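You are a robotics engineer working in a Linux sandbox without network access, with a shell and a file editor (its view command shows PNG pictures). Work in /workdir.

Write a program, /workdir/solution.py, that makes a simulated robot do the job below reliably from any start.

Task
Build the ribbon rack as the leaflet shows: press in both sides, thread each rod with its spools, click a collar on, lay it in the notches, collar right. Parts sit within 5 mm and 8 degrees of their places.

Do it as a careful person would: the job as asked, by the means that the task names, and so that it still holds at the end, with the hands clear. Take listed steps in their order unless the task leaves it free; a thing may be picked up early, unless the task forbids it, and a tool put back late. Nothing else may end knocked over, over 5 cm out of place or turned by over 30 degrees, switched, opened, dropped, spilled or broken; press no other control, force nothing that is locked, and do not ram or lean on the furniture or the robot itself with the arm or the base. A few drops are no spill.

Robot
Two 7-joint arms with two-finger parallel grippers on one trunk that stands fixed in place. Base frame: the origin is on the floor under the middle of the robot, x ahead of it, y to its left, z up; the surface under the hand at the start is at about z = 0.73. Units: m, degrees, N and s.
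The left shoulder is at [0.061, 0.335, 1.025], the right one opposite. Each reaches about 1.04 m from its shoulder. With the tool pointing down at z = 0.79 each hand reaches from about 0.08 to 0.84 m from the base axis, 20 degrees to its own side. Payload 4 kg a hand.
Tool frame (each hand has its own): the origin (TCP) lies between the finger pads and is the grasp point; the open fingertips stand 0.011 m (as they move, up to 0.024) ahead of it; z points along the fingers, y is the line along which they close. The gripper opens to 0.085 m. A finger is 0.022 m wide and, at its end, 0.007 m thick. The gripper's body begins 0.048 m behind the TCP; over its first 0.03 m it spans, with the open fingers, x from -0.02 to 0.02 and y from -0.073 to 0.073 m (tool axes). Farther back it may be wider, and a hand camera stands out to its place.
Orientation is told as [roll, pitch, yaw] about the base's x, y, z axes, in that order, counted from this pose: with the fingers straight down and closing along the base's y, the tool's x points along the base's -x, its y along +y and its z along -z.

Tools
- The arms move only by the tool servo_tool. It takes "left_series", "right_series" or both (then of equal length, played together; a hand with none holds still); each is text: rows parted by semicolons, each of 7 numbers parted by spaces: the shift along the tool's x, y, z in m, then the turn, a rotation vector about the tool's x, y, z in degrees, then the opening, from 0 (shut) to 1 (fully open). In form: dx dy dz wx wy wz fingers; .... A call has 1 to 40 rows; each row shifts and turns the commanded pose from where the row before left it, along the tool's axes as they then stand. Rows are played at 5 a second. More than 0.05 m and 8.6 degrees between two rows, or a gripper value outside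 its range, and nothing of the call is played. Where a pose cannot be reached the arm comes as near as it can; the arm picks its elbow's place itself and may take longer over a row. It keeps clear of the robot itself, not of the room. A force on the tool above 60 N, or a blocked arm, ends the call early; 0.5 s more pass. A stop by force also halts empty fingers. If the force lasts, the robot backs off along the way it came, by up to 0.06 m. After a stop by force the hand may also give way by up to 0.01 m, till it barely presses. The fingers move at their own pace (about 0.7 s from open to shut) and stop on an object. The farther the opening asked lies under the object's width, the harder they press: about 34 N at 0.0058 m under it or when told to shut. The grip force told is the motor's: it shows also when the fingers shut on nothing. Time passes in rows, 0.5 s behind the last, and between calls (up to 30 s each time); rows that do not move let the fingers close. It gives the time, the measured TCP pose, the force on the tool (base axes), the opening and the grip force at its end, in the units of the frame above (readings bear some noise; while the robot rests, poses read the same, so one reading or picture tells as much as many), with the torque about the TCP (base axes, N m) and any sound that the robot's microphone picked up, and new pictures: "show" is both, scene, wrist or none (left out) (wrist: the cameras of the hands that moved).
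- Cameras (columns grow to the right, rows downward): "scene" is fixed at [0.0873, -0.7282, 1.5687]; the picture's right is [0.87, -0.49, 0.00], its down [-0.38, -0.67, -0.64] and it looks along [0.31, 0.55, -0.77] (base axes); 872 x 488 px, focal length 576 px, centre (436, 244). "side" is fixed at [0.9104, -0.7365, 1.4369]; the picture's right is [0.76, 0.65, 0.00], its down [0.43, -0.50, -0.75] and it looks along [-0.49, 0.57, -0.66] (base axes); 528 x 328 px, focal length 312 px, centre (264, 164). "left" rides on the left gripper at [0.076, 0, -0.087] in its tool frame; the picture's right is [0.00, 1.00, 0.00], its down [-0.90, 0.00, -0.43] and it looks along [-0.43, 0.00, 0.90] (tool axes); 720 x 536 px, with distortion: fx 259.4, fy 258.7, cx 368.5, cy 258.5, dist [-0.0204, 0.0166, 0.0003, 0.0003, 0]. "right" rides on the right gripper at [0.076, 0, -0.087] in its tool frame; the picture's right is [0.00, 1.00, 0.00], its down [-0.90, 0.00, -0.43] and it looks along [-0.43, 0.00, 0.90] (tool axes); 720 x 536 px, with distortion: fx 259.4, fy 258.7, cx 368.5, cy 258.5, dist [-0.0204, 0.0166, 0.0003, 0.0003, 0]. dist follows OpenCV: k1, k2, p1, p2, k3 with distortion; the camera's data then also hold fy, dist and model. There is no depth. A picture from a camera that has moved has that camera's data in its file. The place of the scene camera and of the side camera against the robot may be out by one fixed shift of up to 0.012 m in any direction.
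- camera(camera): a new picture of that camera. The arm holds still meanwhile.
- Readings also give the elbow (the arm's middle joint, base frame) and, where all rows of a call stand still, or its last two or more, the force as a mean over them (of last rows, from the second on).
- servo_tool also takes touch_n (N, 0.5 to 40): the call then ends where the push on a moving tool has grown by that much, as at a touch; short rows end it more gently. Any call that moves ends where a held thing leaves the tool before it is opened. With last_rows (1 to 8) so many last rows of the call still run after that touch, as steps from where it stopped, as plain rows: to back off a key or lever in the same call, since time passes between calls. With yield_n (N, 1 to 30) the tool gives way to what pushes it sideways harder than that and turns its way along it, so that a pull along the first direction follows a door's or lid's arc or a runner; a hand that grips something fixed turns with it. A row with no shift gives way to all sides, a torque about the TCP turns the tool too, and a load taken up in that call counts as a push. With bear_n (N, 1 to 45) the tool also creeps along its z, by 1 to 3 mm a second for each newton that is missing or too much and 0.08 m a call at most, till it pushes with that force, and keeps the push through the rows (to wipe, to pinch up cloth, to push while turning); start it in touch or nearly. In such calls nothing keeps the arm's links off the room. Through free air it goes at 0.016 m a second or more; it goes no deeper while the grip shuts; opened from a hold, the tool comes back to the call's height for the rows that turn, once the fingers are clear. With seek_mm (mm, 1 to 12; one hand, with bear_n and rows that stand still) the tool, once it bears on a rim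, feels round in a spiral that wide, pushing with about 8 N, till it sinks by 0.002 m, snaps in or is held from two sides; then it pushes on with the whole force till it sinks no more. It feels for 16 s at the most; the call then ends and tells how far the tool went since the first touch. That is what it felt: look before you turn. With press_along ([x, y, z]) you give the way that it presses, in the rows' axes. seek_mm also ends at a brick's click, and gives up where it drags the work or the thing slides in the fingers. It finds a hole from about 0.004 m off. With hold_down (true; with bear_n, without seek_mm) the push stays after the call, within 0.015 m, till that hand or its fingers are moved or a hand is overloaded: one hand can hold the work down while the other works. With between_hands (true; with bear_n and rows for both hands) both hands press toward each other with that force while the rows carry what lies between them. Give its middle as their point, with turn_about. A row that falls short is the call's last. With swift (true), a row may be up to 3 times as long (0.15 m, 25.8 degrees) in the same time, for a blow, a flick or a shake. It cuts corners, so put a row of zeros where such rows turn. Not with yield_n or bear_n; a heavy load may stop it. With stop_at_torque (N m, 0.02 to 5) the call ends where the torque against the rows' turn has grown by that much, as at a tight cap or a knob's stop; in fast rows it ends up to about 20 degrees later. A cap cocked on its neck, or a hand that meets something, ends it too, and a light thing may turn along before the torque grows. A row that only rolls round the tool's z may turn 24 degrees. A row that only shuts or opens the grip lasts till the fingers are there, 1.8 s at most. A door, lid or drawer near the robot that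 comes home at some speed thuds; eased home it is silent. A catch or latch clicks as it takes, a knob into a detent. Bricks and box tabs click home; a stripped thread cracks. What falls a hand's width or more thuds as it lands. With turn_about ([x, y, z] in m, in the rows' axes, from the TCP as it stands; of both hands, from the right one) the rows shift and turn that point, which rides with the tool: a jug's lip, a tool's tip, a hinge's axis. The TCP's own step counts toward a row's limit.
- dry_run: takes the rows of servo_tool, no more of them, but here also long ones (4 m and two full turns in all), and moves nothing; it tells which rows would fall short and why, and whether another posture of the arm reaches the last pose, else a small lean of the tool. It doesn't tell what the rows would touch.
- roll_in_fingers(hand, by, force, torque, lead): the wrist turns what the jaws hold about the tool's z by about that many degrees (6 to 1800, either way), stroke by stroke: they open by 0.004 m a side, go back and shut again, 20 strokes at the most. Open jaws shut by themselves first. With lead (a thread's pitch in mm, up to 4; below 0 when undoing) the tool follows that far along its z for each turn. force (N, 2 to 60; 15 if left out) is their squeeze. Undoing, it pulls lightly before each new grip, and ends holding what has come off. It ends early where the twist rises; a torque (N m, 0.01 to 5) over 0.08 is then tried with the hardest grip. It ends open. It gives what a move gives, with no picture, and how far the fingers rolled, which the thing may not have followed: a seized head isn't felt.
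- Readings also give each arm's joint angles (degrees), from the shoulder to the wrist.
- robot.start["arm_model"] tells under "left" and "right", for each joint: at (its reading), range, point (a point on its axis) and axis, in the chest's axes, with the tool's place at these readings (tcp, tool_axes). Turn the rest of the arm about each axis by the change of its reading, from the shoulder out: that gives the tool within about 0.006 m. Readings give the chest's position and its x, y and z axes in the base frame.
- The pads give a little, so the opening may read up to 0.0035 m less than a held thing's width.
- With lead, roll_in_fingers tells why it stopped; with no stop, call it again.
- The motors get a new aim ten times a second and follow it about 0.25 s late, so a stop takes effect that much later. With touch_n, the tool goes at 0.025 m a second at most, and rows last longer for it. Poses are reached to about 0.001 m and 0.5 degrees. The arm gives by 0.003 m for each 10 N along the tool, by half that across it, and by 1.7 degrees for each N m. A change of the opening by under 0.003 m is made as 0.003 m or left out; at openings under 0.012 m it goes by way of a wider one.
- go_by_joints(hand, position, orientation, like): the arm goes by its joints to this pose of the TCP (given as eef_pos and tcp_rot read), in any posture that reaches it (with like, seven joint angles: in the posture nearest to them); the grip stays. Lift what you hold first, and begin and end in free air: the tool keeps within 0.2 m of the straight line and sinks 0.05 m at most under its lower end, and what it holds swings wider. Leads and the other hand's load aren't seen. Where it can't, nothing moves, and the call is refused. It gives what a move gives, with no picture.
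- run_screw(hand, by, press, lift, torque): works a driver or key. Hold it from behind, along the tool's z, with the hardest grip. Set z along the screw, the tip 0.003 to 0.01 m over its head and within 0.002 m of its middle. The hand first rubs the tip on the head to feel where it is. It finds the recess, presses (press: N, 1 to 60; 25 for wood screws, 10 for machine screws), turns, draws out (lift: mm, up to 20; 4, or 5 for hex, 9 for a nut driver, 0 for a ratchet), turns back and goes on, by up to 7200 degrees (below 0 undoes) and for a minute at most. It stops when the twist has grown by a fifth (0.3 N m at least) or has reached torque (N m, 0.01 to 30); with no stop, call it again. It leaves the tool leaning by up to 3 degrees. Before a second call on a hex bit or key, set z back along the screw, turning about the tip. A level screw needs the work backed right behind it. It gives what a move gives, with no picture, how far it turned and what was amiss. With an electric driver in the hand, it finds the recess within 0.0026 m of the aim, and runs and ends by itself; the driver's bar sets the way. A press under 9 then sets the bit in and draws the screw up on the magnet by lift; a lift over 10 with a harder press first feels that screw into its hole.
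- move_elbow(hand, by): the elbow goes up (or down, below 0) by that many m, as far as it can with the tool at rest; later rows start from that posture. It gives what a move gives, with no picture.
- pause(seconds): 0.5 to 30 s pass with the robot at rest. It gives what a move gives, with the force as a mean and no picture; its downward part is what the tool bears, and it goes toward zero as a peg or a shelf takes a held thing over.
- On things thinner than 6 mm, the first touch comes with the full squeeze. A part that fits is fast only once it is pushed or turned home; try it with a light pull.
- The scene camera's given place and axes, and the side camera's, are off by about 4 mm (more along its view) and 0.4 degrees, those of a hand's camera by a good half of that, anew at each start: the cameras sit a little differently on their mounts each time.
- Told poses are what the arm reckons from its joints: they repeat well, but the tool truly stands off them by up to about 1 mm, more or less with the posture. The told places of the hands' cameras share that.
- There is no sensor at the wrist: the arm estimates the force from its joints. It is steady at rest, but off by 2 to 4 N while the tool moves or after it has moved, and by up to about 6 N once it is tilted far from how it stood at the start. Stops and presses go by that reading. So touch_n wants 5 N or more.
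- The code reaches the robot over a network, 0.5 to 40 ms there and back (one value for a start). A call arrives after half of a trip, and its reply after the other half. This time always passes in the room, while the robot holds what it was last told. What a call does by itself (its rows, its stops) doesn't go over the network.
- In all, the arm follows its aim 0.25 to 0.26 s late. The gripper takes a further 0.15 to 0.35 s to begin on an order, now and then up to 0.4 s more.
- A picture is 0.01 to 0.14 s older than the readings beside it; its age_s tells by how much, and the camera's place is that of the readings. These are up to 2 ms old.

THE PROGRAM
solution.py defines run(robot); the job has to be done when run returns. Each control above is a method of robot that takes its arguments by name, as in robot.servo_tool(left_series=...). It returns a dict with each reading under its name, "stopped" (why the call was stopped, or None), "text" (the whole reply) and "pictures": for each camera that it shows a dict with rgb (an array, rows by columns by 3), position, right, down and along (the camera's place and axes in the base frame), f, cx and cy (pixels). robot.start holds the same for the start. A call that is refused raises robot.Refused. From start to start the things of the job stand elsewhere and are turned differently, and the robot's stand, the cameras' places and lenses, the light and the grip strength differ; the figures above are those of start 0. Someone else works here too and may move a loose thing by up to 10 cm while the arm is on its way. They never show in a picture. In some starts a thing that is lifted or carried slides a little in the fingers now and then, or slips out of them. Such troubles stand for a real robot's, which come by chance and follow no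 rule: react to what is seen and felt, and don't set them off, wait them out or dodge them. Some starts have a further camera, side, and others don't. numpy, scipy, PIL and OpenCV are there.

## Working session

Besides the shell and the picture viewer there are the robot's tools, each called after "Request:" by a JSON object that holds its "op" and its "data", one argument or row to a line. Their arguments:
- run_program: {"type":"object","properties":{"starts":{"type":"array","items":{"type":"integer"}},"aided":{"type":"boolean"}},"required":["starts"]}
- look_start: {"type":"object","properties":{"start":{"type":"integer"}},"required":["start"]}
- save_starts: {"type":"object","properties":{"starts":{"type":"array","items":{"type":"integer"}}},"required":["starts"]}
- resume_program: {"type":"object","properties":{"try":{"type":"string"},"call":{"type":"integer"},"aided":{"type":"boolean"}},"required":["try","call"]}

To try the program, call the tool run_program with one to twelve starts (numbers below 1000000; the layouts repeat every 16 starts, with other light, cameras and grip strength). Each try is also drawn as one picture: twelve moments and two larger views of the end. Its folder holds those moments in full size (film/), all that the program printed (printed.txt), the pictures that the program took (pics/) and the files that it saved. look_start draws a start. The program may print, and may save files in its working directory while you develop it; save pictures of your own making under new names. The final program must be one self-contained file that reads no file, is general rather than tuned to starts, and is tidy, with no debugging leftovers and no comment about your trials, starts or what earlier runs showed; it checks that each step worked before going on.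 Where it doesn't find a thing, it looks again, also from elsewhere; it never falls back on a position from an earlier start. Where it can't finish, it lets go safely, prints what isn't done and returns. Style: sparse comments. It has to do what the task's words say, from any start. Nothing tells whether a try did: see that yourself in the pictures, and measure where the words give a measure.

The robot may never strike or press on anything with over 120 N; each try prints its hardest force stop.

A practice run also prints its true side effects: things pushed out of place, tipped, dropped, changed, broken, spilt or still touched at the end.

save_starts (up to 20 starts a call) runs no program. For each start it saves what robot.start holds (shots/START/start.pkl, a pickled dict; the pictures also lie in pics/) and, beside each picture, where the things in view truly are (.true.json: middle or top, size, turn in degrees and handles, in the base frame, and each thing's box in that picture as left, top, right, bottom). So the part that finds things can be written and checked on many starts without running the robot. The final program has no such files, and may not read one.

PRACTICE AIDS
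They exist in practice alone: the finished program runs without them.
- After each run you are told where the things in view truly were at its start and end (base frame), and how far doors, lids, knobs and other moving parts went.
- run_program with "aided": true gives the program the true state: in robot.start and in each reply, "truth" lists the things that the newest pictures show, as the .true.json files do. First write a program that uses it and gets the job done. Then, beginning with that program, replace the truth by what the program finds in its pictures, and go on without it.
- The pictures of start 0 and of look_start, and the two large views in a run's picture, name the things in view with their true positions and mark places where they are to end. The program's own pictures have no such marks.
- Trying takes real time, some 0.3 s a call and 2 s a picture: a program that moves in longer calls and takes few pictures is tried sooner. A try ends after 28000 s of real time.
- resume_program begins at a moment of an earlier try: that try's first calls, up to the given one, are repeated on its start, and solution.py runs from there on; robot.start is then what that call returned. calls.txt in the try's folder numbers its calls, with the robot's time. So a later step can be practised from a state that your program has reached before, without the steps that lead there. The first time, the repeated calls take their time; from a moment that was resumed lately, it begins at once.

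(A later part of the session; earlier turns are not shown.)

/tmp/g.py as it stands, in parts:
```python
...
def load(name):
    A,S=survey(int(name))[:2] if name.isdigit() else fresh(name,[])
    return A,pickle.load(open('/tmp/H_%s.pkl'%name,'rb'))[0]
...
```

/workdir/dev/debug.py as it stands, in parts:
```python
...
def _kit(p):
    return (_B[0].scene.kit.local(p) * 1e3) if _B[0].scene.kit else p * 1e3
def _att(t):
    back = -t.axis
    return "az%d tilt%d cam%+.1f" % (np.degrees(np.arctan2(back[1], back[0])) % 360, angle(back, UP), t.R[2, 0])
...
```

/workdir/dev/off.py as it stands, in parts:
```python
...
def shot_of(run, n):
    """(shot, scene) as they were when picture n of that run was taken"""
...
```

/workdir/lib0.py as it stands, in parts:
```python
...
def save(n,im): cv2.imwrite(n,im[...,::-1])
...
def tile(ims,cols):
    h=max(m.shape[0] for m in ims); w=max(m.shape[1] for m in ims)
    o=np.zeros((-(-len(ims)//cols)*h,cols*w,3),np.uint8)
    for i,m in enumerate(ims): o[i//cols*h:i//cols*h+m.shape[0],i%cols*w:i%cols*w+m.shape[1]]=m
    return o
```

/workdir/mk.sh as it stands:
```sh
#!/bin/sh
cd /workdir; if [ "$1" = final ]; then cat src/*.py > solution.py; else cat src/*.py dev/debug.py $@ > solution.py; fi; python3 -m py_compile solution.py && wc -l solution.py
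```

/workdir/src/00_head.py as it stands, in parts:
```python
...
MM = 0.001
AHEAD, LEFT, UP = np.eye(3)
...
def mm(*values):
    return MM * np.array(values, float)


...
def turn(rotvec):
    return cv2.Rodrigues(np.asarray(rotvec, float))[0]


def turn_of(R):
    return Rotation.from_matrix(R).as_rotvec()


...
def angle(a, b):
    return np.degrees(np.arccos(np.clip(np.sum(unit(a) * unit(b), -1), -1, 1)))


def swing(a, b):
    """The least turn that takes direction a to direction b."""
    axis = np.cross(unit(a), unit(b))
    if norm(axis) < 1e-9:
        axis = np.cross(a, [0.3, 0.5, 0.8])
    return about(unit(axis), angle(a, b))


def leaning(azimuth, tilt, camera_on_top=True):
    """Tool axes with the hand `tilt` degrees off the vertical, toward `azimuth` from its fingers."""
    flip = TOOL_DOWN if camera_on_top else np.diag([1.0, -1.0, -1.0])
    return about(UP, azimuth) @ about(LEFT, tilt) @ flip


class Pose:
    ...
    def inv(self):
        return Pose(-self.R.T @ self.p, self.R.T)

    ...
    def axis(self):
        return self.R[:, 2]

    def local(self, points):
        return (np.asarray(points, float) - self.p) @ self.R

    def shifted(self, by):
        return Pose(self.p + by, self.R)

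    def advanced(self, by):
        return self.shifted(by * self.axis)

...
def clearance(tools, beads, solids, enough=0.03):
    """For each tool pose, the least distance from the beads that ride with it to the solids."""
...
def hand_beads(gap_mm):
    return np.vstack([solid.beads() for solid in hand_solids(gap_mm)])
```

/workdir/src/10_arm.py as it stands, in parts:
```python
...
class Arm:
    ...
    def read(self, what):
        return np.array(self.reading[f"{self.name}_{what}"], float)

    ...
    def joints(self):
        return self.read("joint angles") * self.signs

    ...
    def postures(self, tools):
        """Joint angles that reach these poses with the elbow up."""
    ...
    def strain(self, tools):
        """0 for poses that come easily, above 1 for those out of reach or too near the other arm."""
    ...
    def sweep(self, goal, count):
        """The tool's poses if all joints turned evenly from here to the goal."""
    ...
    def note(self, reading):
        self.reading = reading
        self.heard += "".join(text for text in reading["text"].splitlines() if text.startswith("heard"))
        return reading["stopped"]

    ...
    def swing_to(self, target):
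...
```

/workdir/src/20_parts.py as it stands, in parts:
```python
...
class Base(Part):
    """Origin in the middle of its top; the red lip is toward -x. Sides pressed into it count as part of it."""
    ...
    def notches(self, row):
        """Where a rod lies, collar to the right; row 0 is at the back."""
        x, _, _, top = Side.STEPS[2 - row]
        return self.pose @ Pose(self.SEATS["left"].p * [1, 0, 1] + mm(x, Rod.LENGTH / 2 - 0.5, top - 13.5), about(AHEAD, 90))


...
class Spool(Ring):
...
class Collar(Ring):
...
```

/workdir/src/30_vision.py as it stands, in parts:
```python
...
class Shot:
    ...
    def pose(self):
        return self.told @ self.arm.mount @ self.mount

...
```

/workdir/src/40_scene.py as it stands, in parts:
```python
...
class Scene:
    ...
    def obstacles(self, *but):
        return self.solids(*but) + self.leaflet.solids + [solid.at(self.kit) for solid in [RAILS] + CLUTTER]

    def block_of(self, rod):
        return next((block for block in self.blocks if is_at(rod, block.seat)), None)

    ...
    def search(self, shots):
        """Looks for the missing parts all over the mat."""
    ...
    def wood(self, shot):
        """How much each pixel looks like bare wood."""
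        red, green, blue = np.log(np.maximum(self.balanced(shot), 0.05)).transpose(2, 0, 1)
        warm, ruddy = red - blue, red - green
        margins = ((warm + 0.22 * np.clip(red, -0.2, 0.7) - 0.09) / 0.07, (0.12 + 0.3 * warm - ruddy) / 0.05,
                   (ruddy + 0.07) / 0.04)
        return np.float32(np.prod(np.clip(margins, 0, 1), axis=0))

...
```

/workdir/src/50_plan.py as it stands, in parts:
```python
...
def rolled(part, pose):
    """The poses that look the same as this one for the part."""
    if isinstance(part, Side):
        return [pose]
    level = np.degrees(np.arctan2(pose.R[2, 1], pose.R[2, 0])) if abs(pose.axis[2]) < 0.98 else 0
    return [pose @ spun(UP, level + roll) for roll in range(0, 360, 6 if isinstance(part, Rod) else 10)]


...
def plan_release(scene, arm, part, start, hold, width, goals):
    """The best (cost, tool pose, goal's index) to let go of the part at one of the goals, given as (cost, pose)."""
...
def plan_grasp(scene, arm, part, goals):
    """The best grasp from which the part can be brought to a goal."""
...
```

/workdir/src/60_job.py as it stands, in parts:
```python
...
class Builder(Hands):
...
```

View /workdir/v/x.png

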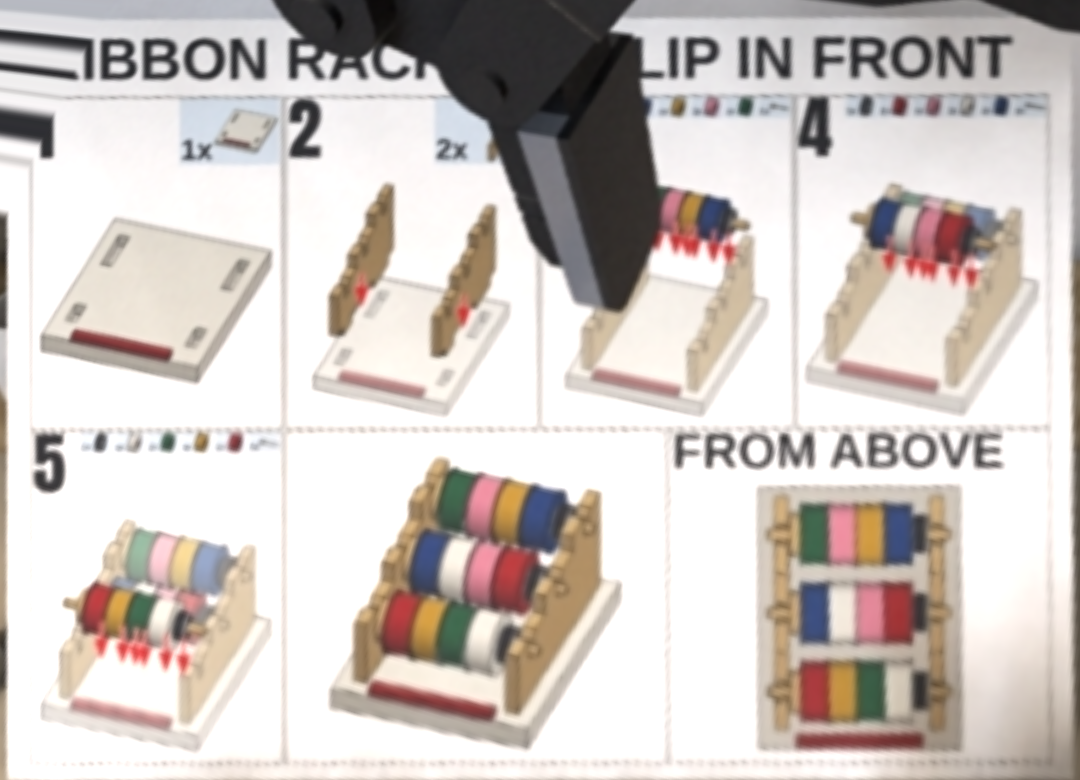

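```bash
cd /workdir && export OMP_NUM_THREADS=1 OPENBLAS_NUM_THREADS=1 && cat > /tmp/a.py <<'E'
exec(open('/tmp/g.py').read().split("if __name__")[0])
np.set_printoptions(precision=0,suppress=True,linewidth=200)
A,W=load('016_start46'); W.base.filled=list(Base.SEATS); W.sides=[]; W.rings=[]
for row,r in enumerate(W.rods): r.rings=[Spool('red')]*4+[Collar()]; r.fastened=True; r.pose=W.base.notches(row)
rod=W.rods[2]; ob=W.obstacles(rod)
for tilt in (60,80):
  for depth in (12,16):
    for gap in (58,54):
      print('tilt',tilt,'depth',depth,'gap',gap)
      for L in (0,8,13):
        hold=(Pose(mm(0,0,70),leaning(180,tilt,False)).advanced(-depth*MM)).inv
        tl=[p@hold.inv for p in rolled(rod,rod.pose.shifted(L*MM*UP))]
        tl=[x for x in tl if x.axis[2]<-.3 and x.axis[0]>-.2]
        if L==0 and depth==12 and gap==58:
            print('roll  ',np.array([-np.degrees(np.arctan2(x.axis[0],-x.axis[2])) for x in tl]))
            for h in A: print(h[:5],' ',A[h].strain(tl)*10)
        print(' L%2d  '%L,clearance(tl,hand_beads(gap),ob,.02)*1e3)
E
python3 /tmp/a.py
```

```text
tilt 60 depth 12 gap 58
roll   [ 12.   6.   0.  -6. -12. -18. -24. -30. -36. -42. -48. -54. -60. -66.]
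left   [17. 17. 17.  9.  9. 10. 12. 13. 13. 14. 16. 17. 19. 20.]
right   [ 0.  1.  4.  8. 13.  9. 11. 13. 15. 17. 19. 20. 20. 24.]
 L 0   [-17. -15. -11.  -8.  -4.  -4.  -4.  -3.  -0.   3.   6.   4.   2.  -3.]
 L 8   [-15. -11.  -8.  -5.  -6.  -6.  -4.  -1.   2.   5.   8.  12.  10.   5.]
 L13   [-13.  -9.  -6.  -6.  -6.  -5.  -2.   1.   4.   7.  10.  14.  13.   6.]
tilt 60 depth 12 gap 54
 L 0   [-17. -15. -11.  -9.  -2.  -2.  -2.  -2.   0.   3.   7.   5.   3.  -2.]
 L 8   [-14. -10.  -8.  -4.  -4.  -4.  -3.  -0.   3.   6.   8.  11.   9.   3.]
 L13   [-11.  -9.  -4.  -4.  -4.  -4.  -1.   1.   5.   7.  10.  13.  13.   6.]
tilt 60 depth 16 gap 58
 L 0   [-16. -14. -11.  -6.  -4.  -4.  -3.  -1.   2.   6.   7.   6.   3.   0.]
 L 8   [-13. -10.  -6.  -5.  -5.  -4.  -2.   2.   5.   8.  11.  13.  11.   7.]
 L13   [-11.  -7.  -6.  -6.  -5.  -3.   0.   4.   7.  10.  14.  17.  16.  10.]
tilt 60 depth 16 gap 54
 L 0   [-16. -14. -11.  -6.  -2.  -2.  -1.   0.   3.   6.   9.   7.   5.   1.]
 L 8   [-13. -11.  -5.  -3.  -4.  -3.  -1.   2.   6.   9.  11.  15.  13.   7.]
 L13   [-11.  -6.  -4.  -4.  -3.  -2.   1.   4.   8.  10.  13.  17.  16.   9.]
tilt 80 depth 12 gap 58
roll   [  6.   0.  -6. -12. -18. -24. -30. -36. -42. -48. -54. -60. -66. -72.]
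left   [ 5.  6.  7.  9. 11. 13. 12. 11. 12. 14. 15. 16. 16. 17.]
right   [ 0.  0.  2.  5.  9. 12. 11. 13. 15. 17. 18. 18. 17. 16.]
 L 0   [-15. -10.  -5.  -4.  -4.  -3.  -1.   2.   5.   7.   5.   3.   1.  -3.]
 L 8   [-9. -6. -5. -6. -4. -2.  1.  4.  6. 10. 13. 11.  9.  3.]
 L13   [-7. -6. -6. -5. -3. -0.  3.  5.  8. 12. 15. 16. 14.  8.]
tilt 80 depth 12 gap 54
 L 0   [-14.  -8.  -3.  -2.  -2.  -2.  -0.   2.   6.   8.   6.   4.   3.  -3.]
 L 8   [-8. -4. -3. -4. -3. -1.  2.  5.  7. 10. 13. 12. 10.  4.]
 L13   [-5. -4. -4. -4. -2.  0.  4.  6.  8. 11. 15. 17. 15.  8.]
tilt 80 depth 16 gap 58
 L 0   [-13.  -7.  -5.  -4.  -3.  -2.   1.   5.   8.   7.   7.   5.   3.  -2.]
 L 8   [-7. -6. -6. -5. -2.  1.  4.  7. 10. 13. 13. 12. 11.  6.]
 L13   [-7. -6. -5. -3. -1.  3.  6.  9. 12. 16. 17. 17. 16. 10.]
tilt 80 depth 16 gap 54
 L 0   [-12.  -6.  -3.  -2.  -2.  -0.   2.   5.   9.   9.   8.   6.   4.  -0.]
 L 8   [-6. -4. -3. -3. -1.  1.  5.  8. 10. 13. 15. 14. 12.  7.]
 L13   [-5. -4. -4. -2.  0.  4.  7.  9. 12. 15. 19. 19. 17. 11.]
```

```bash
cd /workdir && grep "shot" runs/017_start62/log.txt | tail -52 | sed 's/bias \[[^]]*\]//' | cut -c1-100; tail -30 runs/017_start62/calls.txt | cut -c1-120; cat runs/01[257]_start*/log.txt | grep " shot " | sed 's/.* j \[//; s/\]//' | awk '{a=$3<0?-$3:$3; h[int(a/15)]++} END{for(k=0;k<12;k++) print k*15, h[k]}'
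```

```text
 928.5   shot 78 right  j [  -4.   62.  -16.   68.   53.   82. -128.]
 932.3   shot 79 right  j [ -11.   38.   13.   67.    6.   90. -112.]
 940.2   shot 80 right  j [ 63.  32.  98. 113.  32.  70. 120.]
 946.4   shot 81 right  j [113.  35.  89. 111.  30.  54. 152.]
 950.1   shot 82 right  j [ 37.  38.  42.  74.  46.  90. 112.]
 961.7   shot 83 left  j [-20.  25. -51. 102.  47.  65. 133.]
 972.1   shot 84 left  j [ -34.   21.   20.   95.  -10.   63. -132.]
 974.2   shot 85 left  j [ -18.   29.   11.   84.  -36.   74. -114.]
 979.7   shot 86 left  j [-14.  41. -18.  58.  -2.  88.  15.]
 985.9   shot 87 left  j [ -6.  37. -35. 112.  12.  32.  62.]
 996.5   shot 88 left  j [ -8.  54. -37.  55.  14.  78.  85.]
1005.9   shot 89 left  j [-11.  53. -37.  57.  13.  76.  81.]
1030.5   shot 90 left  j [-10.  22. -49. 101.  36.  58. 122.]
1040.4   shot 91 left  j [ -33.   20.   18.   94.   -8.   64. -133.]
1042.7   shot 92 left  j [ -15.   32.   12.   82.  -39.   78. -124.]
1048.8   shot 93 left  j [-11.  46. -23.  52.  -3.  87.  29.]
1056.1   shot 94 right  j [ -8.  32.   8.  75.  -1.  84. -74.]
1059.6   shot 95 right  j [ -30.   10.  -10.  109.   12.   62. -162.]
1063.3   shot 96 right  j [  32.   20.  -40.  104.  -39.   64. -133.]
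1073.8   shot 97 right  j [ 27.  40.  26.  67.  39.  90. 118.]
1079.5   shot 98 right  j [28. 41. 31. 73. -3. 86. 75.]
1083.4   shot 99 right  j [ 44.  10.  57. 109.   7.  65. 149.]
1095.2   shot 100 right  j [  58.   18.  -18.  108.  -41.   64. -138.]
1106.1   shot 101 right  j [ 50.  31.  47.  90.  45.  73. 111.]
1115.5   shot 102 left  j [-100.   18.   37.  117.   31.   43. -135.]
1119.6   shot 103 left  j [ -44.   18.   48.  107.  -30.   59. -132.]
1121.7   shot 104 left  j [ -34.   32.   37.   83.  -46.   83. -122.]
1127.2   shot 105 left  j [-32.  43.   8.  51. -12.  95.   4.]
1135.4   shot 106 left  j [-29.  27. -22.  92.  26.  60. 118.]
1145.3   shot 107 left  j [ -51.   18.   46.  102.  -20.   61. -133.]
1147.6   shot 108 left  j [ -23.   42.   29.   69.  -48.   93. -109.]
1150.9   shot 109 left  j [-40.  43.  22.  50. -20.  97. -68.]
1157.8   shot 110 right  j [12. 36. 30. 69.  5. 91. 14.]
1163.7   shot 111 right  j [ -17.   10.  -11.  112.    2.   55. -158.]
1167.0   shot 112 right  j [  46.   25.  -31.  106.  -52.   62. -118.]
1177.2   shot 113 right  j [ 26.  42.  27.  58.  39.  98. 106.]
1183.0   shot 114 right  j [ 30.  33.  44.  92.   9.  68. 105.]
1185.7   shot 115 right  j [ 35.  18.  60. 105.  17.  70. 134.]
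1188.6   shot 116 right  j [ 69.   9.  43. 110.  18.  45. 152.]
1190.5   shot 117 right  j [ 35.  24.  34.  94.  43.  71. 120.]
1201.7   shot 118 left  j [-10.   8. -24. 111.   0.  49. 163.]
1204.2   shot 119 left  j [ -0.  17.  -9.  98.  -7.  62. 145.]
1212.3   shot 120 left  j [ -26.   46.   36.   64.  -52.   99. -110.]
1217.6   shot 121 left  j [-25.  45.  11.  53. -25.  90.  27.]
1225.1   shot 122 left  j [-10.  13. -16. 107.  -7.  45. 146.]
1233.8   shot 123 left  j [ -30.   36.   45.   76.  -34.   90. -103.]
1236.1   shot 124 left  j [ -30.   48.   36.   62.  -50.   97. -115.]
1241.2   shot 125 left  j [-24.  42.  11.  57. -23.  92.  15.]
1249.1   shot 126 right  j [ -3.  30.   8.  76.  -4.  83. -98.]
1257.2   shot 127 right  j [ 32.  26.  75. 105.  32.  77. 126.]
1271.5   shot 128 right  j [ -50.   22.  -90.  117.  -17.   43. -137.]
1276.5   shot 129 right  j [ -26.   72. -105.   66.  -47.   96. -176.]
705 1257.3 s camera
706 1257.5 s dry_run
707 1266.0 s servo_tool
708 1271.5 s servo_tool
709 1271.6 s camera
710 1271.8 s dry_run
711 1276.5 s servo_tool
712 1276.5 s camera
713 1279.4 s dry_run
714 1279.5 s dry_run
715 1279.5 s dry_run
716 1281.3 s servo_tool
717 1281.5 s dry_run
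718 1281.5 s dry_run
719 1281.6 s dry_run
720 1282.3 s servo_tool
721 1282.5 s dry_run
722 1282.5 s dry_run
723 1282.6 s dry_run
724 1283.3 s servo_tool
725 1283.5 s dry_run
726 1283.6 s dry_run
727 1283.7 s dry_run
728 1284.4 s servo_tool
729 1284.4 s dry_run
730 1285.6 s servo_tool
731 1285.6 s dry_run
732 1285.7 s dry_run
733 1285.7 s dry_run
734 1286.4 s servo_tool
0 529
15 460
30 451
45 320
60 109
75 62
90 32
105 27
120 29
135 25
150 8
165 
```

```bash
cd /workdir && cat > /tmp/x1.py <<'E'
def run(robot):
    b = Builder(robot); a = b.arms["right"]
    def st(tag, r=None):
        print(tag, _kit(a.pose.p), _att(a.pose), a.joints.round(), a.read("elbow"), (r or "") and r[:200])
    st("start")
    hub = Pose(a.shoulder + [0.4, -0.3, -0.02], leaning(180, 5))
    for by in (0.3, 0.3):
        try:
            r = robot.move_elbow(hand="right", by=by); st("elbow", a.note(r)); print(r["text"][:300])
        except robot.Refused as e: print("refused", e)
    st("swing here", a.swing_to(a.pose))
    st("swing hub", a.swing_to(hub))
E
python3 dev/resume.py 017_start62 129 /tmp/x1.py
```

```text
1986 solution.py
call 712
```

Request:
{"op": "resume_program", "data": {
  "try": "017_start62",
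  "call": 712
}}

```text
start 62: the program ran to its end; ended at 1304 s after 5 calls; force stops 0; side effects: none; picture: runs/018_start62/film.png
truly, at the start (base frame, m): spool rod middle [0.446, -0.081, 0.765], turned -138.0 degrees; red ribbon spool middle [0.464, -0.4, 0.75], turned -90.0 degrees; gold ribbon spool middle [0.461, 0.229, 0.75], turned 10.0 degrees; green ribbon spool middle [0.445, -0.561, 0.75], turned 136.0 degrees; white ribbon spool middle [0.668, 0.126, 0.75], turned -178.0 degrees; spool rod middle [0.469, -0.015, 0.815], turned -91.0 degrees; blue ribbon spool middle [0.369, 0.12, 0.75], turned -90.0 degrees; white ribbon spool middle [0.298, -0.474, 0.75], turned -117.0 degrees; pink ribbon spool middle [0.369, 0.205, 0.75], turned -90.0 degrees; red ribbon spool middle [0.565, 0.28, 0.75], turned -123.0 degrees; spool rod middle [0.475, -0.041, 0.766], turned -40.0 degrees; green ribbon spool middle [0.464, 0.12, 0.75], turned -90.0 degrees; pink ribbon spool middle [0.355, -0.386, 0.75], turned -69.0 degrees; gold ribbon spool middle [0.558, -0.57, 0.75], turned -178.0 degrees; blue ribbon spool middle [0.581, -0.393, 0.75], turned -75.0 degrees; stepped rack side middle [0.479, -0.275, 0.787], turned -90.0 degrees
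truly, at the end (base frame, m): spool rod middle [0.569, -0.015, 0.815], turned -124.0 degrees; red ribbon spool middle [0.569, -0.016, 0.78], turned -90.0 degrees; gold ribbon spool middle [0.569, -0.016, 0.802], turned 29.0 degrees; green ribbon spool middle [0.57, -0.016, 0.823], turned -172.0 degrees; white ribbon spool middle [0.48, -0.137, 0.812], turned -179.0 degrees; spool rod middle [0.48, -0.149, 0.813], turned 0.0 degrees; blue ribbon spool middle [0.542, -0.182, 0.828], turned 0.0 degrees; white ribbon spool middle [0.569, -0.016, 0.845], turned -34.0 degrees; pink ribbon spool middle [0.542, -0.138, 0.828], turned 0.0 degrees; red ribbon spool middle [0.48, -0.181, 0.812], turned 0.0 degrees; spool rod middle [0.542, -0.15, 0.829], turned 0.0 degrees; green ribbon spool middle [0.542, -0.114, 0.828], turned 0.0 degrees; pink ribbon spool middle [0.48, -0.159, 0.812], turned 0.0 degrees; gold ribbon spool middle [0.542, -0.16, 0.828], turned 0.0 degrees; blue ribbon spool middle [0.479, -0.114, 0.812], turned 0.0 degrees; stepped rack side middle [0.48, -0.088, 0.795], turned -90.0 degrees
start [ 73.1   2.2 281.7] az294 tilt33 cam-0.2 [ -26.   72. -105.   66.  -47.   96. -175.] [ 0.4 -0.5  1.2] 
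elbow [ 73.1   2.2 281.6] az294 tilt33 cam-0.2 [ -26.   72. -105.   66.  -47.   96. -175.] [ 0.4 -0.5  1.2] 
time_s: 1278.2
left_eef_pos: [0.4608, 0.6349, 1.0062]
left_tcp_rot: [0.1, 4.9, -180.0]
left_contact_force: [0.4, -0.4, -0.6]
left_ft_torque: [0.11, -0.07, 0.01]
left_finger_gap: 0.0853
left_finger_force: 0.0
left_joint angles: [-20.5, 27.0, 29.7, 81.8, -17.5, 71.8, 52.2]
left_elbow: [0.2389, 0.4041,
elbow [ 73.1   2.2 281.7] az294 tilt33 cam-0.2 [ -26.   72. -105.   66.  -47.   96. -175.] [ 0.4 -0.5  1.2] 
time_s: 1279.1
left_eef_pos: [0.4608, 0.6349, 1.0062]
left_tcp_rot: [0.1, 4.9, -180.0]
left_contact_force: [0.4, -0.4, -0.6]
left_ft_torque: [0.12, -0.08, 0.01]
left_finger_gap: 0.0853
left_finger_force: 0.1
left_joint angles: [-20.5, 27.0, 29.7, 81.8, -17.5, 71.8, 52.2]
left_elbow: [0.2389, 0.4041,
swing here [ 72.7   2.2 282. ] az293 tilt33 cam-0.2 [  2.  37.   0.  68.  31.  89. 130.] [ 0.3 -0.3  1.4] 
swing hub [ -17.6 -483.9  266.7] az180 tilt4 cam+0.1 [-40.  25.  -0.  82.   3.  69. -40.] [ 0.2 -0.4  1.4]
```

```bash
cd /workdir && for d in runs/01[257]_start*; do echo "$(basename $d): $(grep -c TAKE $d/log.txt) takes; $(grep TROUBLE $d/log.txt | grep -v 'put_away' | awk '{$2="";$3=""; print}' | head -8 | cut -c1-60 | tr '\n' ';')"; done
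```

```text
012_start0: 24 takes; 90.1   not found: rod;130.2   not found: rod;163.0   not found: rod;210.3   not found: rod;243.5   not found: rod;286.1   not found: rod;842.2   the left arm was stopped;
012_start1: 26 takes; 213.0   the rod is not where it should be;531.9   the right arm fell short;574.8   the left arm was stopped;694.6   the left arm was stopped;696.3   the left arm was stopped;778.6   the left arm was stopped;
012_start20: 15 takes; 491.0   the left arm was stopped;491.0   there is no way to put the rod in its place;562.9   the left arm was stopped;674.1   not found: rod;719.4   not found: rod;764.4   not found: rod;817.6   not found: rod;869.3   not found: rod;
012_start4: 23 takes; 485.0   the left arm was stopped;491.0   the left arm fell short;572.6   the left arm was stopped;632.9   the left arm was stopped;
012_start5: 28 takes; 548.1   the left arm was stopped;548.1   there is no way to put the rod in its place;608.4   the left arm was stopped;675.4   the left arm was stopped;744.9   the left arm was stopped;811.9   the right arm was stopped;882.0   the left arm was stopped;
012_start7: 25 takes; 371.3   the blue spool was missed;593.8   the left arm was stopped;595.4   the left arm was stopped;865.5   the left arm was stopped;865.5   there is no way to put the rod in its place;929.4   the left arm fell short;
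015_start34: 24 takes; 100.5   there is no room to take the next part;142.5   there is no room to take the next part;188.0   there is no room to take the next part;224.6   there is no room to take the next part;288.4   the right arm was stopped;416.9   the side slipped out of the fingers;
015_start35: 22 takes; 
015_start38: 22 takes; 99.5   there is no room to take the next part;158.4   the right arm fell short;530.6   the blue spool could not be lined up;878.5   the left arm was stopped;914.3   the left arm was stopped;952.6   the left arm was stopped;999.3   the left arm was stopped;1033.2   the left arm was stopped;
015_start40: 21 takes; 
015_start41: 25 takes; 77.0   the rod slipped out of the fingers;363.4   the green spool slipped out of the fingers;
015_start42: 23 takes; 305.0   the blue spool was missed;
017_start59: 2 takes; 130.7   the side slipped out of the fingers;177.3   not found: side;229.8   not found: side;280.9   not found: side;335.0   not found: side;384.8   not found: side;432.0   not found: side;470.2   not found: side;
017_start60: 22 takes; 
017_start61: 16 takes; 496.9   the red spool slipped out of the fingers;645.0   the rod slipped out of the fingers;690.9   not found: rod;759.0   not found: rod;830.2   not found: rod;895.2   not found: rod;960.3   not found: rod;1015.8   not found: rod;
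017_start62: 22 takes; 298.4   the side slipped out of the fingers;903.9   the right arm was stopped;1026.6   there is no room to take the next part;1073.8   there is no room to take the next part;1127.2   there is no room to take the next part;1177.2   there is no room to take the next part;1217.6   there is no room to take the next part;1276.5   there is no room to take the next part;
017_start63: 24 takes; 207.4   the side slipped out of the fingers;805.1   the white spool slipped out of the fingers;
017_start70: 23 takes; 
```

```bash
cd /workdir && sed -n '/PRESS_SIDE left/,/PRESS_SIDE right/p' runs/017_start60/log.txt | cut -c1-170; sed -n '/PRESS_SIDE left/,/LOOK_AGAIN/p' runs/017_start59/log.txt | cut -c1-600; grep -h "take failed" runs/017_start6[23]/log.txt | cut -c1-500
```

```text
 130.1 PRESS_SIDE left
 130.1   TAKE side [   4.3 -125.3   48.2] 1.14 right az352 tilt0 cam-0.0 in part [22. -0. 76.] open 18
 136.3   shot 16 right bias [-0.7  0.1 -0.3] j [ 5. 47.  0. 67.  0. 66.  5.]
 136.3   fit side 77/125 moved [-1.1  0.4 -0. ] tilt 0.0
 146.6   shot 17 right bias [-0.9 -0.2 -0.2] j [21. 54.  1. 58.  1. 68. 20.]
 146.6   fit base 97/116 moved [-1.1 -0.5  0.5] tilt 0.1
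 146.6   measure az343 tilt0 cam-0.0 hold [0.3 0.1 0.2] [-0.1 -0.   0.1] gap 10.0 supports 78/69 78/69 44/45 19/51 31/51 23/45 97/116
 148.6      right [25.8 61.2 99. ] F [-0.1 -1.1  0.5] gap 10.0 
 150.7      right [25.5 60.6 88.5] F [-0.2 -0.8  2.5] gap 10.0 
 152.0      right [25.7 60.6 84.8] F [ 0.5 -0.8  1.7] gap 10.0 
 152.0   lower None
 153.1      right [25.7 60.5 84.3] F [0.7 0.5 4.9] gap 10.0 
 154.2      right [25.9 60.7 84.2] F [-0.9 -0.5  7.7] gap 10.0 
 155.3      right [26.  60.7 84.1] F [ 0.2 -0.3 11.1] gap 10.0 
 156.4      right [26.3 60.8 83.7] F [-2.4 -1.1 13.5] gap 10.0 
 157.5      right [26.3 60.8 83.7] F [-3.5 -1.7 16.4] gap 10.0 
 158.6      right [26.3 61.  83.6] F [-5.  -2.2 20.4] gap 10.0 
 159.7      right [26.3 61.  83.6] F [-6.1 -2.9 23.2] gap 10.0 
 160.8      right [26.3 61.1 83.6] F [-8.  -3.5 27.4] gap 10.0 
 161.9      right [26.3 61.2 83.1] F [-9.4 -4.7 29.9] gap 10.0 
 163.0      right [27.1 61.2 79.3] F [-7.9 -4.3 28.3] gap 10.0  heard: snap
 164.3      right [27.1 61.2 79.3] F [-2.6 -1.4 12.4] gap 10.0 
 165.4      right [27.1 61.2 79.3] F [ 0.2 -0.3  5.3] gap 10.0 
 165.4   press True
 169.1   shot 18 right bias [-0.7 -0.1 -0.4] j [22. 53.  1. 56.  1. 71. 22.]
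 169.1   fit base 86/210 moved [0.9 0.3 0. ] tilt 0.1
 169.1 PRESS_SIDE right
 112.3 PRESS_SIDE left
 112.3   TAKE side [   4.1 -125.2   48.1] 1.29 right az135 tilt0 cam+0.0 in part [22. -0. 76.] open 18
 120.7   shot 13 right bias [-0.3  1.1 -0.6] j [ 6. 42. -9. 78. -7. 60. 16.]
 120.7   fit side 83/129 moved [-0.1  1.2 -0.1] tilt 0.0
 130.7      right [ 25.3  39.9 107.4] F [-1.6  0.   0.2] gap 0.0 stopped in row 7 (right hand): the held thing left the tool; the commanded pose is now the measured one
 130.7 TROUBLE press_side the side slipped out of the fingers
 130.7 LOOK_AGAIN
 298.4   take failed: ['[ 27.2  60.9 147. ] F[-0.6 -0.3  0.8] g18.4', '[  26.2 -174.6  134. ] F[-0.6 -1.   2.4] g50.5', '[  26.4 -175.5  106.8] F[-0.5 -3.3  4.5] g26.5', '[  25.7 -175.1   75.6] F[-2.  -1.8  3.7] g26.5', '[  25.7 -175.1   75.8] F[-1.4 -2.3  3.7] g10.0', '[  25.7 -175.4  126.2] F[ 0.2 -3.4  1.2] g0.0']
 207.4   take failed: ['[ 24.7  62.2 158.8] F[ 1.   0.8 -1.1] g18.4', '[  27.3 -174.2  132.8] F[-1.   2.   0.2] g50.4', '[  25.  -175.2  104.3] F[-0.2  1.3  1.3] g26.4', '[  24.8 -174.5   74.3] F[0.4 0.8 1.3] g26.4', '[  24.8 -174.5   74.4] F[0.  0.7 1.6] g10.0', '[  25.5 -174.2  125. ] F[ 0.8  0.5 -1.2] g0.0']
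```

```bash
cd /workdir && export OMP_NUM_THREADS=1 OPENBLAS_NUM_THREADS=1 && cat > /tmp/a.py <<'E'
exec(open('/workdir/dev/off.py').read())
ims=[]
for n in (14,16,17,21):
    s,W=shot_of('017_start59',n)
    w=W.wood(s)
    ims+= [cv2.resize(np.clip(s.image,0,255).astype(np.uint8),None,fx=.7,fy=.7), cv2.resize(np.dstack([w*255]*3).astype(np.uint8),None,fx=.7,fy=.7)]
save('/workdir/v/x.png',tile(ims,2))
E
python3 /tmp/a.py
```

```text
(no output)
```

View /workdir/v/x.png

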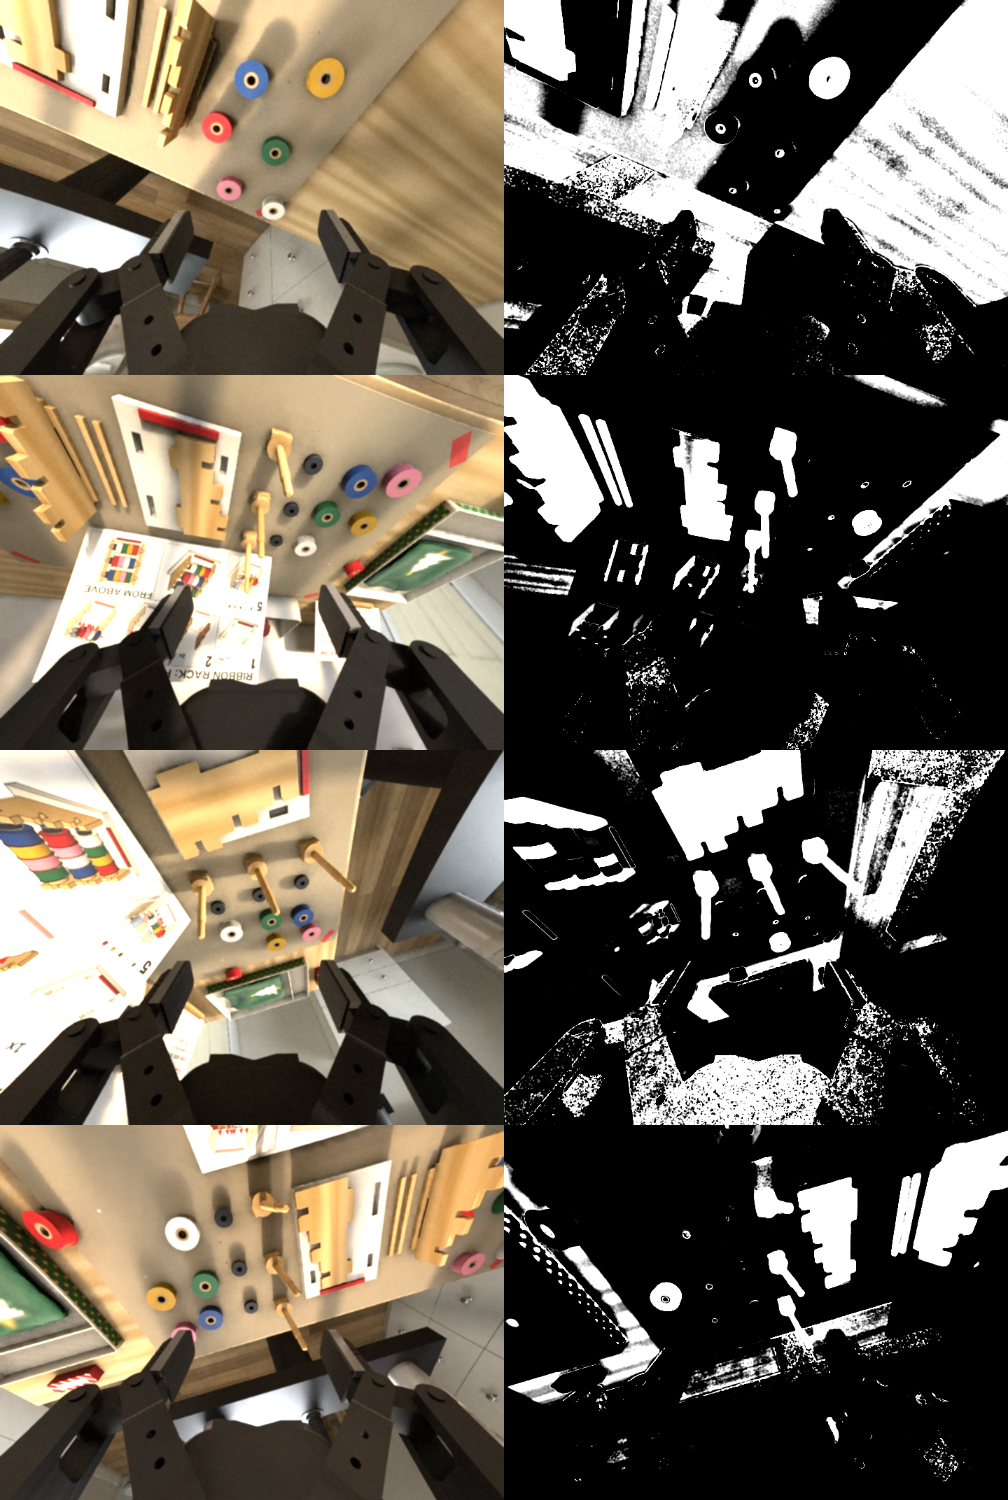

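```bash
cd /workdir && for d in runs/017_start* runs/015_start4*; do echo "== $d"; grep -E "dry:|TAKE|LOOK_AGAIN|SURVEY|INSPECT|CLICK" $d/log.txt | awk '/dry:/{ if(prev!="") print substr(prev,1,110); prev=""; match($0,/\(row [0-9]+: [^;(]*/); print "       ", $1, $3, substr($0,RSTART,RLENGTH), $NF; next} {prev=$0}' | head -24; done
```

```text
== runs/017_start59
== runs/017_start60
== runs/017_start61
 496.9 LOOK_AGAIN
        534.9 right (row 13: joint 7 at its end  18
        534.9 right (row 12: joint 7 at its end  18
        534.9 right (row 11: joint 7 at its end  18
 623.6   TAKE rod [ -5.1 134.7  75.8] 1.79 left az72 tilt70 cam-0.9 in part [ 3.5 10.7 74.1] open 66
        641.5 left (row 5: joint 6 at its end  17
== runs/017_start62
 880.7   TAKE white spool [-177.2 -324.4   11. ] 1.97 right az200 tilt69 cam+0.9 in part [-3.5 -1.3  8.4] open
        901.2 right (row 5: joint 6, 7 at its end  18
        901.2 right (row 9: joint 6, 7 at its end  17
        901.2 right (row 4: the arm would meet the robot's body 18
1276.5 LOOK_AGAIN
        1276.5 right (row 7: joint 6 at its end  15
        1276.5 right (row 5: joint 6, 7 at its end  16
        1276.5 right (row 4: joint 6, 7 at its end  15
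1281.3 LOOK_AGAIN
        1281.3 right (row 4: joint 6 at its end  14
        1281.3 right (row 4: joint 6 at its end  14
        1281.3 right (row 4: joint 6, 7 at its end  14
1282.3 LOOK_AGAIN
        1282.3 right (row 4: joint 6 at its end  12
        1282.3 right (row 3: joint 6, 7 at its end  12
        1282.3 right (row 4: joint 6, 7 at its end  13
1283.3 LOOK_AGAIN
        1283.3 right (row 4: joint 6 at its end  13
        1283.3 right (row 3: joint 6, 7 at its end  13
        1283.3 right (row 4: joint 6, 7 at its end  14
        1285.6 right (row 2: joint 6, 7 at its end  12
        1285.6 right (row 3: joint 6, 7 at its end  12
        1285.6 right (row 3: joint 6, 7 at its end  14
== runs/017_start63
 652.3   TAKE rod [ -3.9 136.1  74.2] 1.43 left az71 tilt69 cam-0.9 in part [ 3.5 10.7 74.1] open 66
        669.7 left (row 4: joint 6 at its end  17
== runs/017_start70
== runs/015_start40
 545.9   TAKE rod [ -4.2 135.2  76.5] 1.43 left az120 tilt69 cam-0.9 in part [-5.6  9.8 74.1] open 66
        562.7 left (row 7: joint 6 at its end  19
 590.0   TAKE red spool [ -11.1 -250.4   11.2] 0.21 left az100 tilt38 cam+0.6 in part [-0.5  3.  10.9] open 66
        591.8 left (row 5: joint 4, 6 at its end  12
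 749.6   TAKE rod [ 95.2 134.5  77. ] 1.90 left az80 tilt59 cam+0.9 in part [ 1.8 10.2 76. ] open 66
        763.8 left (row 4: joint 6 at its end  10
== runs/015_start41
 772.0   TAKE rod [ -5.4 135.2  76.2] 1.37 left az109 tilt69 cam-0.9 in part [-3.9 10.6 74.1] open 66
        787.0 left (row 6: joint 6 at its end  19
 984.2   TAKE rod [ 94.2 135.7  76.4] 1.90 left az90 tilt59 cam+0.9 in part [ 0.  10.4 76. ] open 66
        1000.7 left (row 3: joint 4, 6 at its end  11
== runs/015_start42
   0.0 SURVEY
        32.1 right (row 9: joint 1 at its end  9
        32.1 right (row 11: joint 1 at its end  12
        32.1 right (row 13: joint 1 at its end  14
 634.9   TAKE rod [ -4.7 137.2  76.6] 1.84 left az90 tilt69 cam-0.9 in part [ 0.  11.3 74.1] open 66
        652.2 left (row 8: joint 6 at its end  19
 718.8   TAKE red spool [ -34.  -234.6   11.8] 0.23 left az90 tilt38 cam+0.6 in part [ 0.   3.1 10.9] open 66
        720.6 left (row 4: joint 4 at its end  11
 893.6   TAKE rod [ 94.1 134.3  76.9] 2.01 left az69 tilt60 cam+0.9 in part [ 3.6  9.8 76. ] open 66
        912.0 left (row 4: joint 4, 6 at its end  9
```

```bash
cd /workdir && export OMP_NUM_THREADS=1 OPENBLAS_NUM_THREADS=1 && grep -A4 "623.6   TAKE" runs/017_start61/log.txt | cut -c1-200; cat > /tmp/a.py <<'E'
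exec(open('/workdir/dev/off.py').read())
np.set_printoptions(precision=0,suppress=True,linewidth=200)
import re
def case(run,t):
    L=open('/workdir/runs/%s/log.txt'%run).read(); n=int(re.search(r'shot (\d+)',L[L.index('%s   TAKE'%t):]).group(1))
    s,W=shot_of(run,n); a=s.arm; rod=[r for r in W.rods if r.fastened and W.block_of(r)][0]
    p=plan_grasp(W,a,rod,[(0,W.base.notches(rod.row))])
    _,goal,_=plan_release(W,a,rod,p.tool,p.tool.inv@rod.pose,p.width,[(0,p.goal)]); goal=goal.shifted(.035*UP)
    print(run,t,a.joints,a.postures([a.pose,goal]))
    for bulge,upright in ((0,0),(.6,0),(0,.5),(0,1)):
        count=9; path=[]
        for k,(q,pose) in enumerate(zip(np.linspace(a.pose.p,goal.p,count),a.sweep(goal,count))):
            R=turn(turn_of(swing(pose.axis,-UP))*upright*np.sin(np.pi*k/(count-1)))@pose.R
            path.append(Pose(q+bulge*(pose.p-q)*[1,1,0],R))
        Q=a.postures(path)
        print('  ',bulge,upright,'j4',Q[:,3],'j5',Q[:,4],'j6',Q[:,5],'j7',Q[:,6]); print('       tilt',np.array([angle(x.axis,-UP) for x in path]),'x',np.array([W.kit.local(x.p)[0]*1e3 for x in path]),'y',np.array([W.kit.local(x.p)[1]*1e3 for x in path]))
case('017_start61','623.6'); case('017_start63','652.3'); case('017_start63','923.8')
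E
python3 /tmp/a.py
```

```text
 623.6   TAKE rod [ -5.1 134.7  75.8] 1.79 left az72 tilt70 cam-0.9 in part [ 3.5 10.7 74.1] open 66
 633.5   shot 63 left bias [-1.4 -0.7 -0. ] j [ -6.  66.  11.  69. -72.  94. -41.]
 633.5   fit rod 62/270 moved [-2.5  0.8  0.2] tilt 0.0
 641.5   dry: left hand would fall short: row 5, 6, 7, 8, 9, 10, 11, 12, 13, 14, 15, 16, 17 (row 5: joint 6 at its end (1 is at the shoulder); short by 0.02 m and 16.0 degrees; another posture of the 
 645.0      left [-97.5 144.4 127.5] F [ 0.9 -2.7  1.1] gap 22.1 stopped in row 15 (left hand): the held thing left the tool; the commanded pose is now the measured one
017_start61 623.6 [ -6.  66.  11.  69. -72.  94. -41.] [[ -1.  65.   0.  69. -64.  87. -44.]
 [-64.  63.   0.  70.  70.  70. 152.]]
   0 0 j4 [69. 41.  0.  0.  0.  0.  0. 40. 70.] j5 [-64. -48. -38. -19.   2.  22.  39.  49.  70.] j6 [ 87. 101. 125. 131. 132. 127. 118.  89.  70.] j7 [-44. -37. -25.  11.  51.  91. 128. 143. 152.]
       tilt [70. 58. 47. 39. 36. 37. 44. 52. 62.] x [ 1.  0. -0. -1. -2. -3. -3. -4. -5.] y [146. 128. 109.  90.  72.  53.  35.  16.  -2.]
   0.6 0 j4 [69. 59. 50. 42. 39. 42. 50. 60. 70.] j5 [-64. -47. -31. -15.   3.  19.  35.  51.  70.] j6 [ 87.  93. 102. 109. 111. 105.  94.  81.  70.] j7 [-44. -29.  -7.  20.  52.  85. 113. 135. 152.]
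       tilt [70. 58. 47. 39. 36. 37. 44. 52. 62.] x [  1. -49. -84. -97. -89. -65. -34. -10.  -5.] y [146. 133. 138. 152. 161. 155. 126.  72.  -2.]
   0 0.5 j4 [69. 47. 28. 12.  0.  0. 18. 44. 70.] j5 [-64. -40. -23. -10.   1.  12.  24.  41.  70.] j6 [ 87.  93. 104. 112. 118. 117. 103.  84.  70.] j7 [-44. -37. -16.  15.  51.  90. 123. 146. 152.]
       tilt [70. 47. 31. 21. 18. 20. 28. 42. 62.] x [ 1.  0. -0. -1. -2. -3. -3. -4. -5.] y [146. 128. 109.  90.  72.  53.  35.  16.  -2.]
   0 1 j4 [69. 53. 50. 56. 57. 49. 39. 46. 70.] j5 [-64. -32. -11.  -2.  -0.   2.  11.  32.  70.] j6 [87. 85. 82. 74. 70. 76. 85. 80. 70.] j7 [-44. -40. -18.  14.  51.  90. 125. 151. 152.]
       tilt [70. 36. 14.  3.  0.  3. 13. 32. 62.] x [ 1.  0. -0. -1. -2. -3. -3. -4. -5.] y [146. 128. 109.  90.  72.  53.  35.  16.  -2.]
017_start63 652.3 [ -0.  65.   9.  70. -66.  96. -39.] [[  4.  65.   0.  69. -61.  91. -42.]
 [-62.  58.   0.  83.  75.  65. 144.]]
   0 0 j4 [69. 43.  0.  0.  0.  0. 19. 57. 83.] j5 [-61. -45. -36. -16.   7.  27.  39.  52.  75.] j6 [ 91. 104. 129. 135. 135. 129. 110.  83.  65.] j7 [-42. -35. -25.  11.  52.  92. 120. 135. 144.]
       tilt [70. 58. 48. 42. 39. 42. 47. 55. 62.] x [-1. -2. -3. -3. -4. -4. -5. -6. -6.] y [146. 128. 109.  91.  72.  54.  35.  17.  -1.]
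   0.6 0 j4 [69. 61. 54. 49. 49. 54. 62. 73. 83.] j5 [-61. -44. -28. -11.   7.  23.  38.  55.  75.] j6 [ 91.  96. 104. 109. 108. 100.  89.  76.  65.] j7 [-42. -27.  -7.  20.  51.  81. 107. 128. 144.]
       tilt [70. 58. 48. 42. 39. 42. 47. 55. 62.] x [  -1.  -52.  -88. -102.  -94.  -68.  -36.  -11.   -6.] y [146. 133. 140. 155. 167. 162. 133.  77.  -1.]
   0 0.5 j4 [69. 50. 36. 29. 27. 29. 40. 59. 83.] j5 [-61. -38. -21.  -7.   3.  13.  26.  44.  75.] j6 [ 91.  95. 102. 105. 104. 101.  93.  77.  65.] j7 [-42. -35. -14.  16.  50.  85. 118. 140. 144.]
       tilt [70. 47. 31. 22. 20. 22. 31. 44. 62.] x [-1. -2. -3. -3. -4. -4. -5. -6. -6.] y [146. 128. 109.  91.  72.  54.  35.  17.  -1.]
   0 1 j4 [69. 57. 57. 64. 66. 60. 53. 61. 83.] j5 [-61. -31. -10.  -1.  -0.   2.  13.  35.  75.] j6 [91. 86. 80. 70. 66. 71. 78. 72. 65.] j7 [-42. -38. -17.  14.  51.  89. 123. 147. 144.]
       tilt [70. 36. 14.  3.  0.  3. 14. 34. 62.] x [-1. -2. -3. -3. -4. -4. -5. -6. -6.] y [146. 128. 109.  91.  72.  54.  35.  17.  -1.]
017_start63 923.8 [ 27.  68. -41.  83. -51.  44. -51.] [[  5.  60.   0.  84. -83.  70. -39.]
 [-65.  53.   0.  86.  62.  62. 155.]]
   0 0 j4 [84. 67. 49. 34. 28. 36. 51. 69. 86.] j5 [-83. -61. -43. -27. -12.   4.  20.  38.  62.] j6 [ 70.  76.  86.  97. 102.  96.  83.  70.  62.] j7 [-39. -22.   0.  28.  62.  96. 125. 145. 155.]
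       tilt [70. 58. 45. 32. 21. 16. 24. 37. 51.] x [ 93.  73.  53.  34.  14.  -6. -26. -46. -66.] y [145. 127. 109.  91.  72.  54.  36.  17.  -1.]
   0.6 0 j4 [84. 78. 72. 67. 65. 67. 72. 79. 86.] j5 [-83. -64. -45. -29. -12.   4.  21.  40.  62.] j6 [70. 71. 75. 79. 81. 79. 73. 66. 62.] j7 [-39. -17.   7.  34.  63.  93. 120. 141. 155.]
       tilt [70. 58. 45. 32. 21. 16. 24. 37. 51.] x [ 93.  32. -24. -65. -86. -90. -81. -69. -66.] y [145. 100.  80.  77.  83.  85.  75.  46.  -1.]
   0 0.5 j4 [84. 67. 54. 48. 48. 51. 57. 70. 86.] j5 [-83. -51. -29. -16.  -6.   3.  14.  32.  62.] j6 [70. 70. 78. 82. 83. 81. 76. 67. 62.] j7 [-39. -31.  -8.  25.  61.  97. 128. 150. 155.]
       tilt [70. 47. 29. 17. 10.  9. 15. 30. 51.] x [ 93.  73.  53.  34.  14.  -6. -26. -46. -66.] y [145. 127. 109.  91.  72.  54.  36.  17.  -1.]
   0 1 j4 [84. 66. 56. 58. 62. 63. 63. 70. 86.] j5 [-83. -40. -14.  -2.  -0.   0.   7.  25.  62.] j6 [70. 66. 73. 71. 67. 67. 69. 64. 62.] j7 [-39. -41. -19.  16.  57.  98. 134. 157. 155.]
       tilt [70. 36. 13.  2.  0.  1.  7. 23. 51.] x [ 93.  73.  53.  34.  14.  -6. -26. -46. -66.] y [145. 127. 109.  91.  72.  54.  36.  17.  -1.]
```

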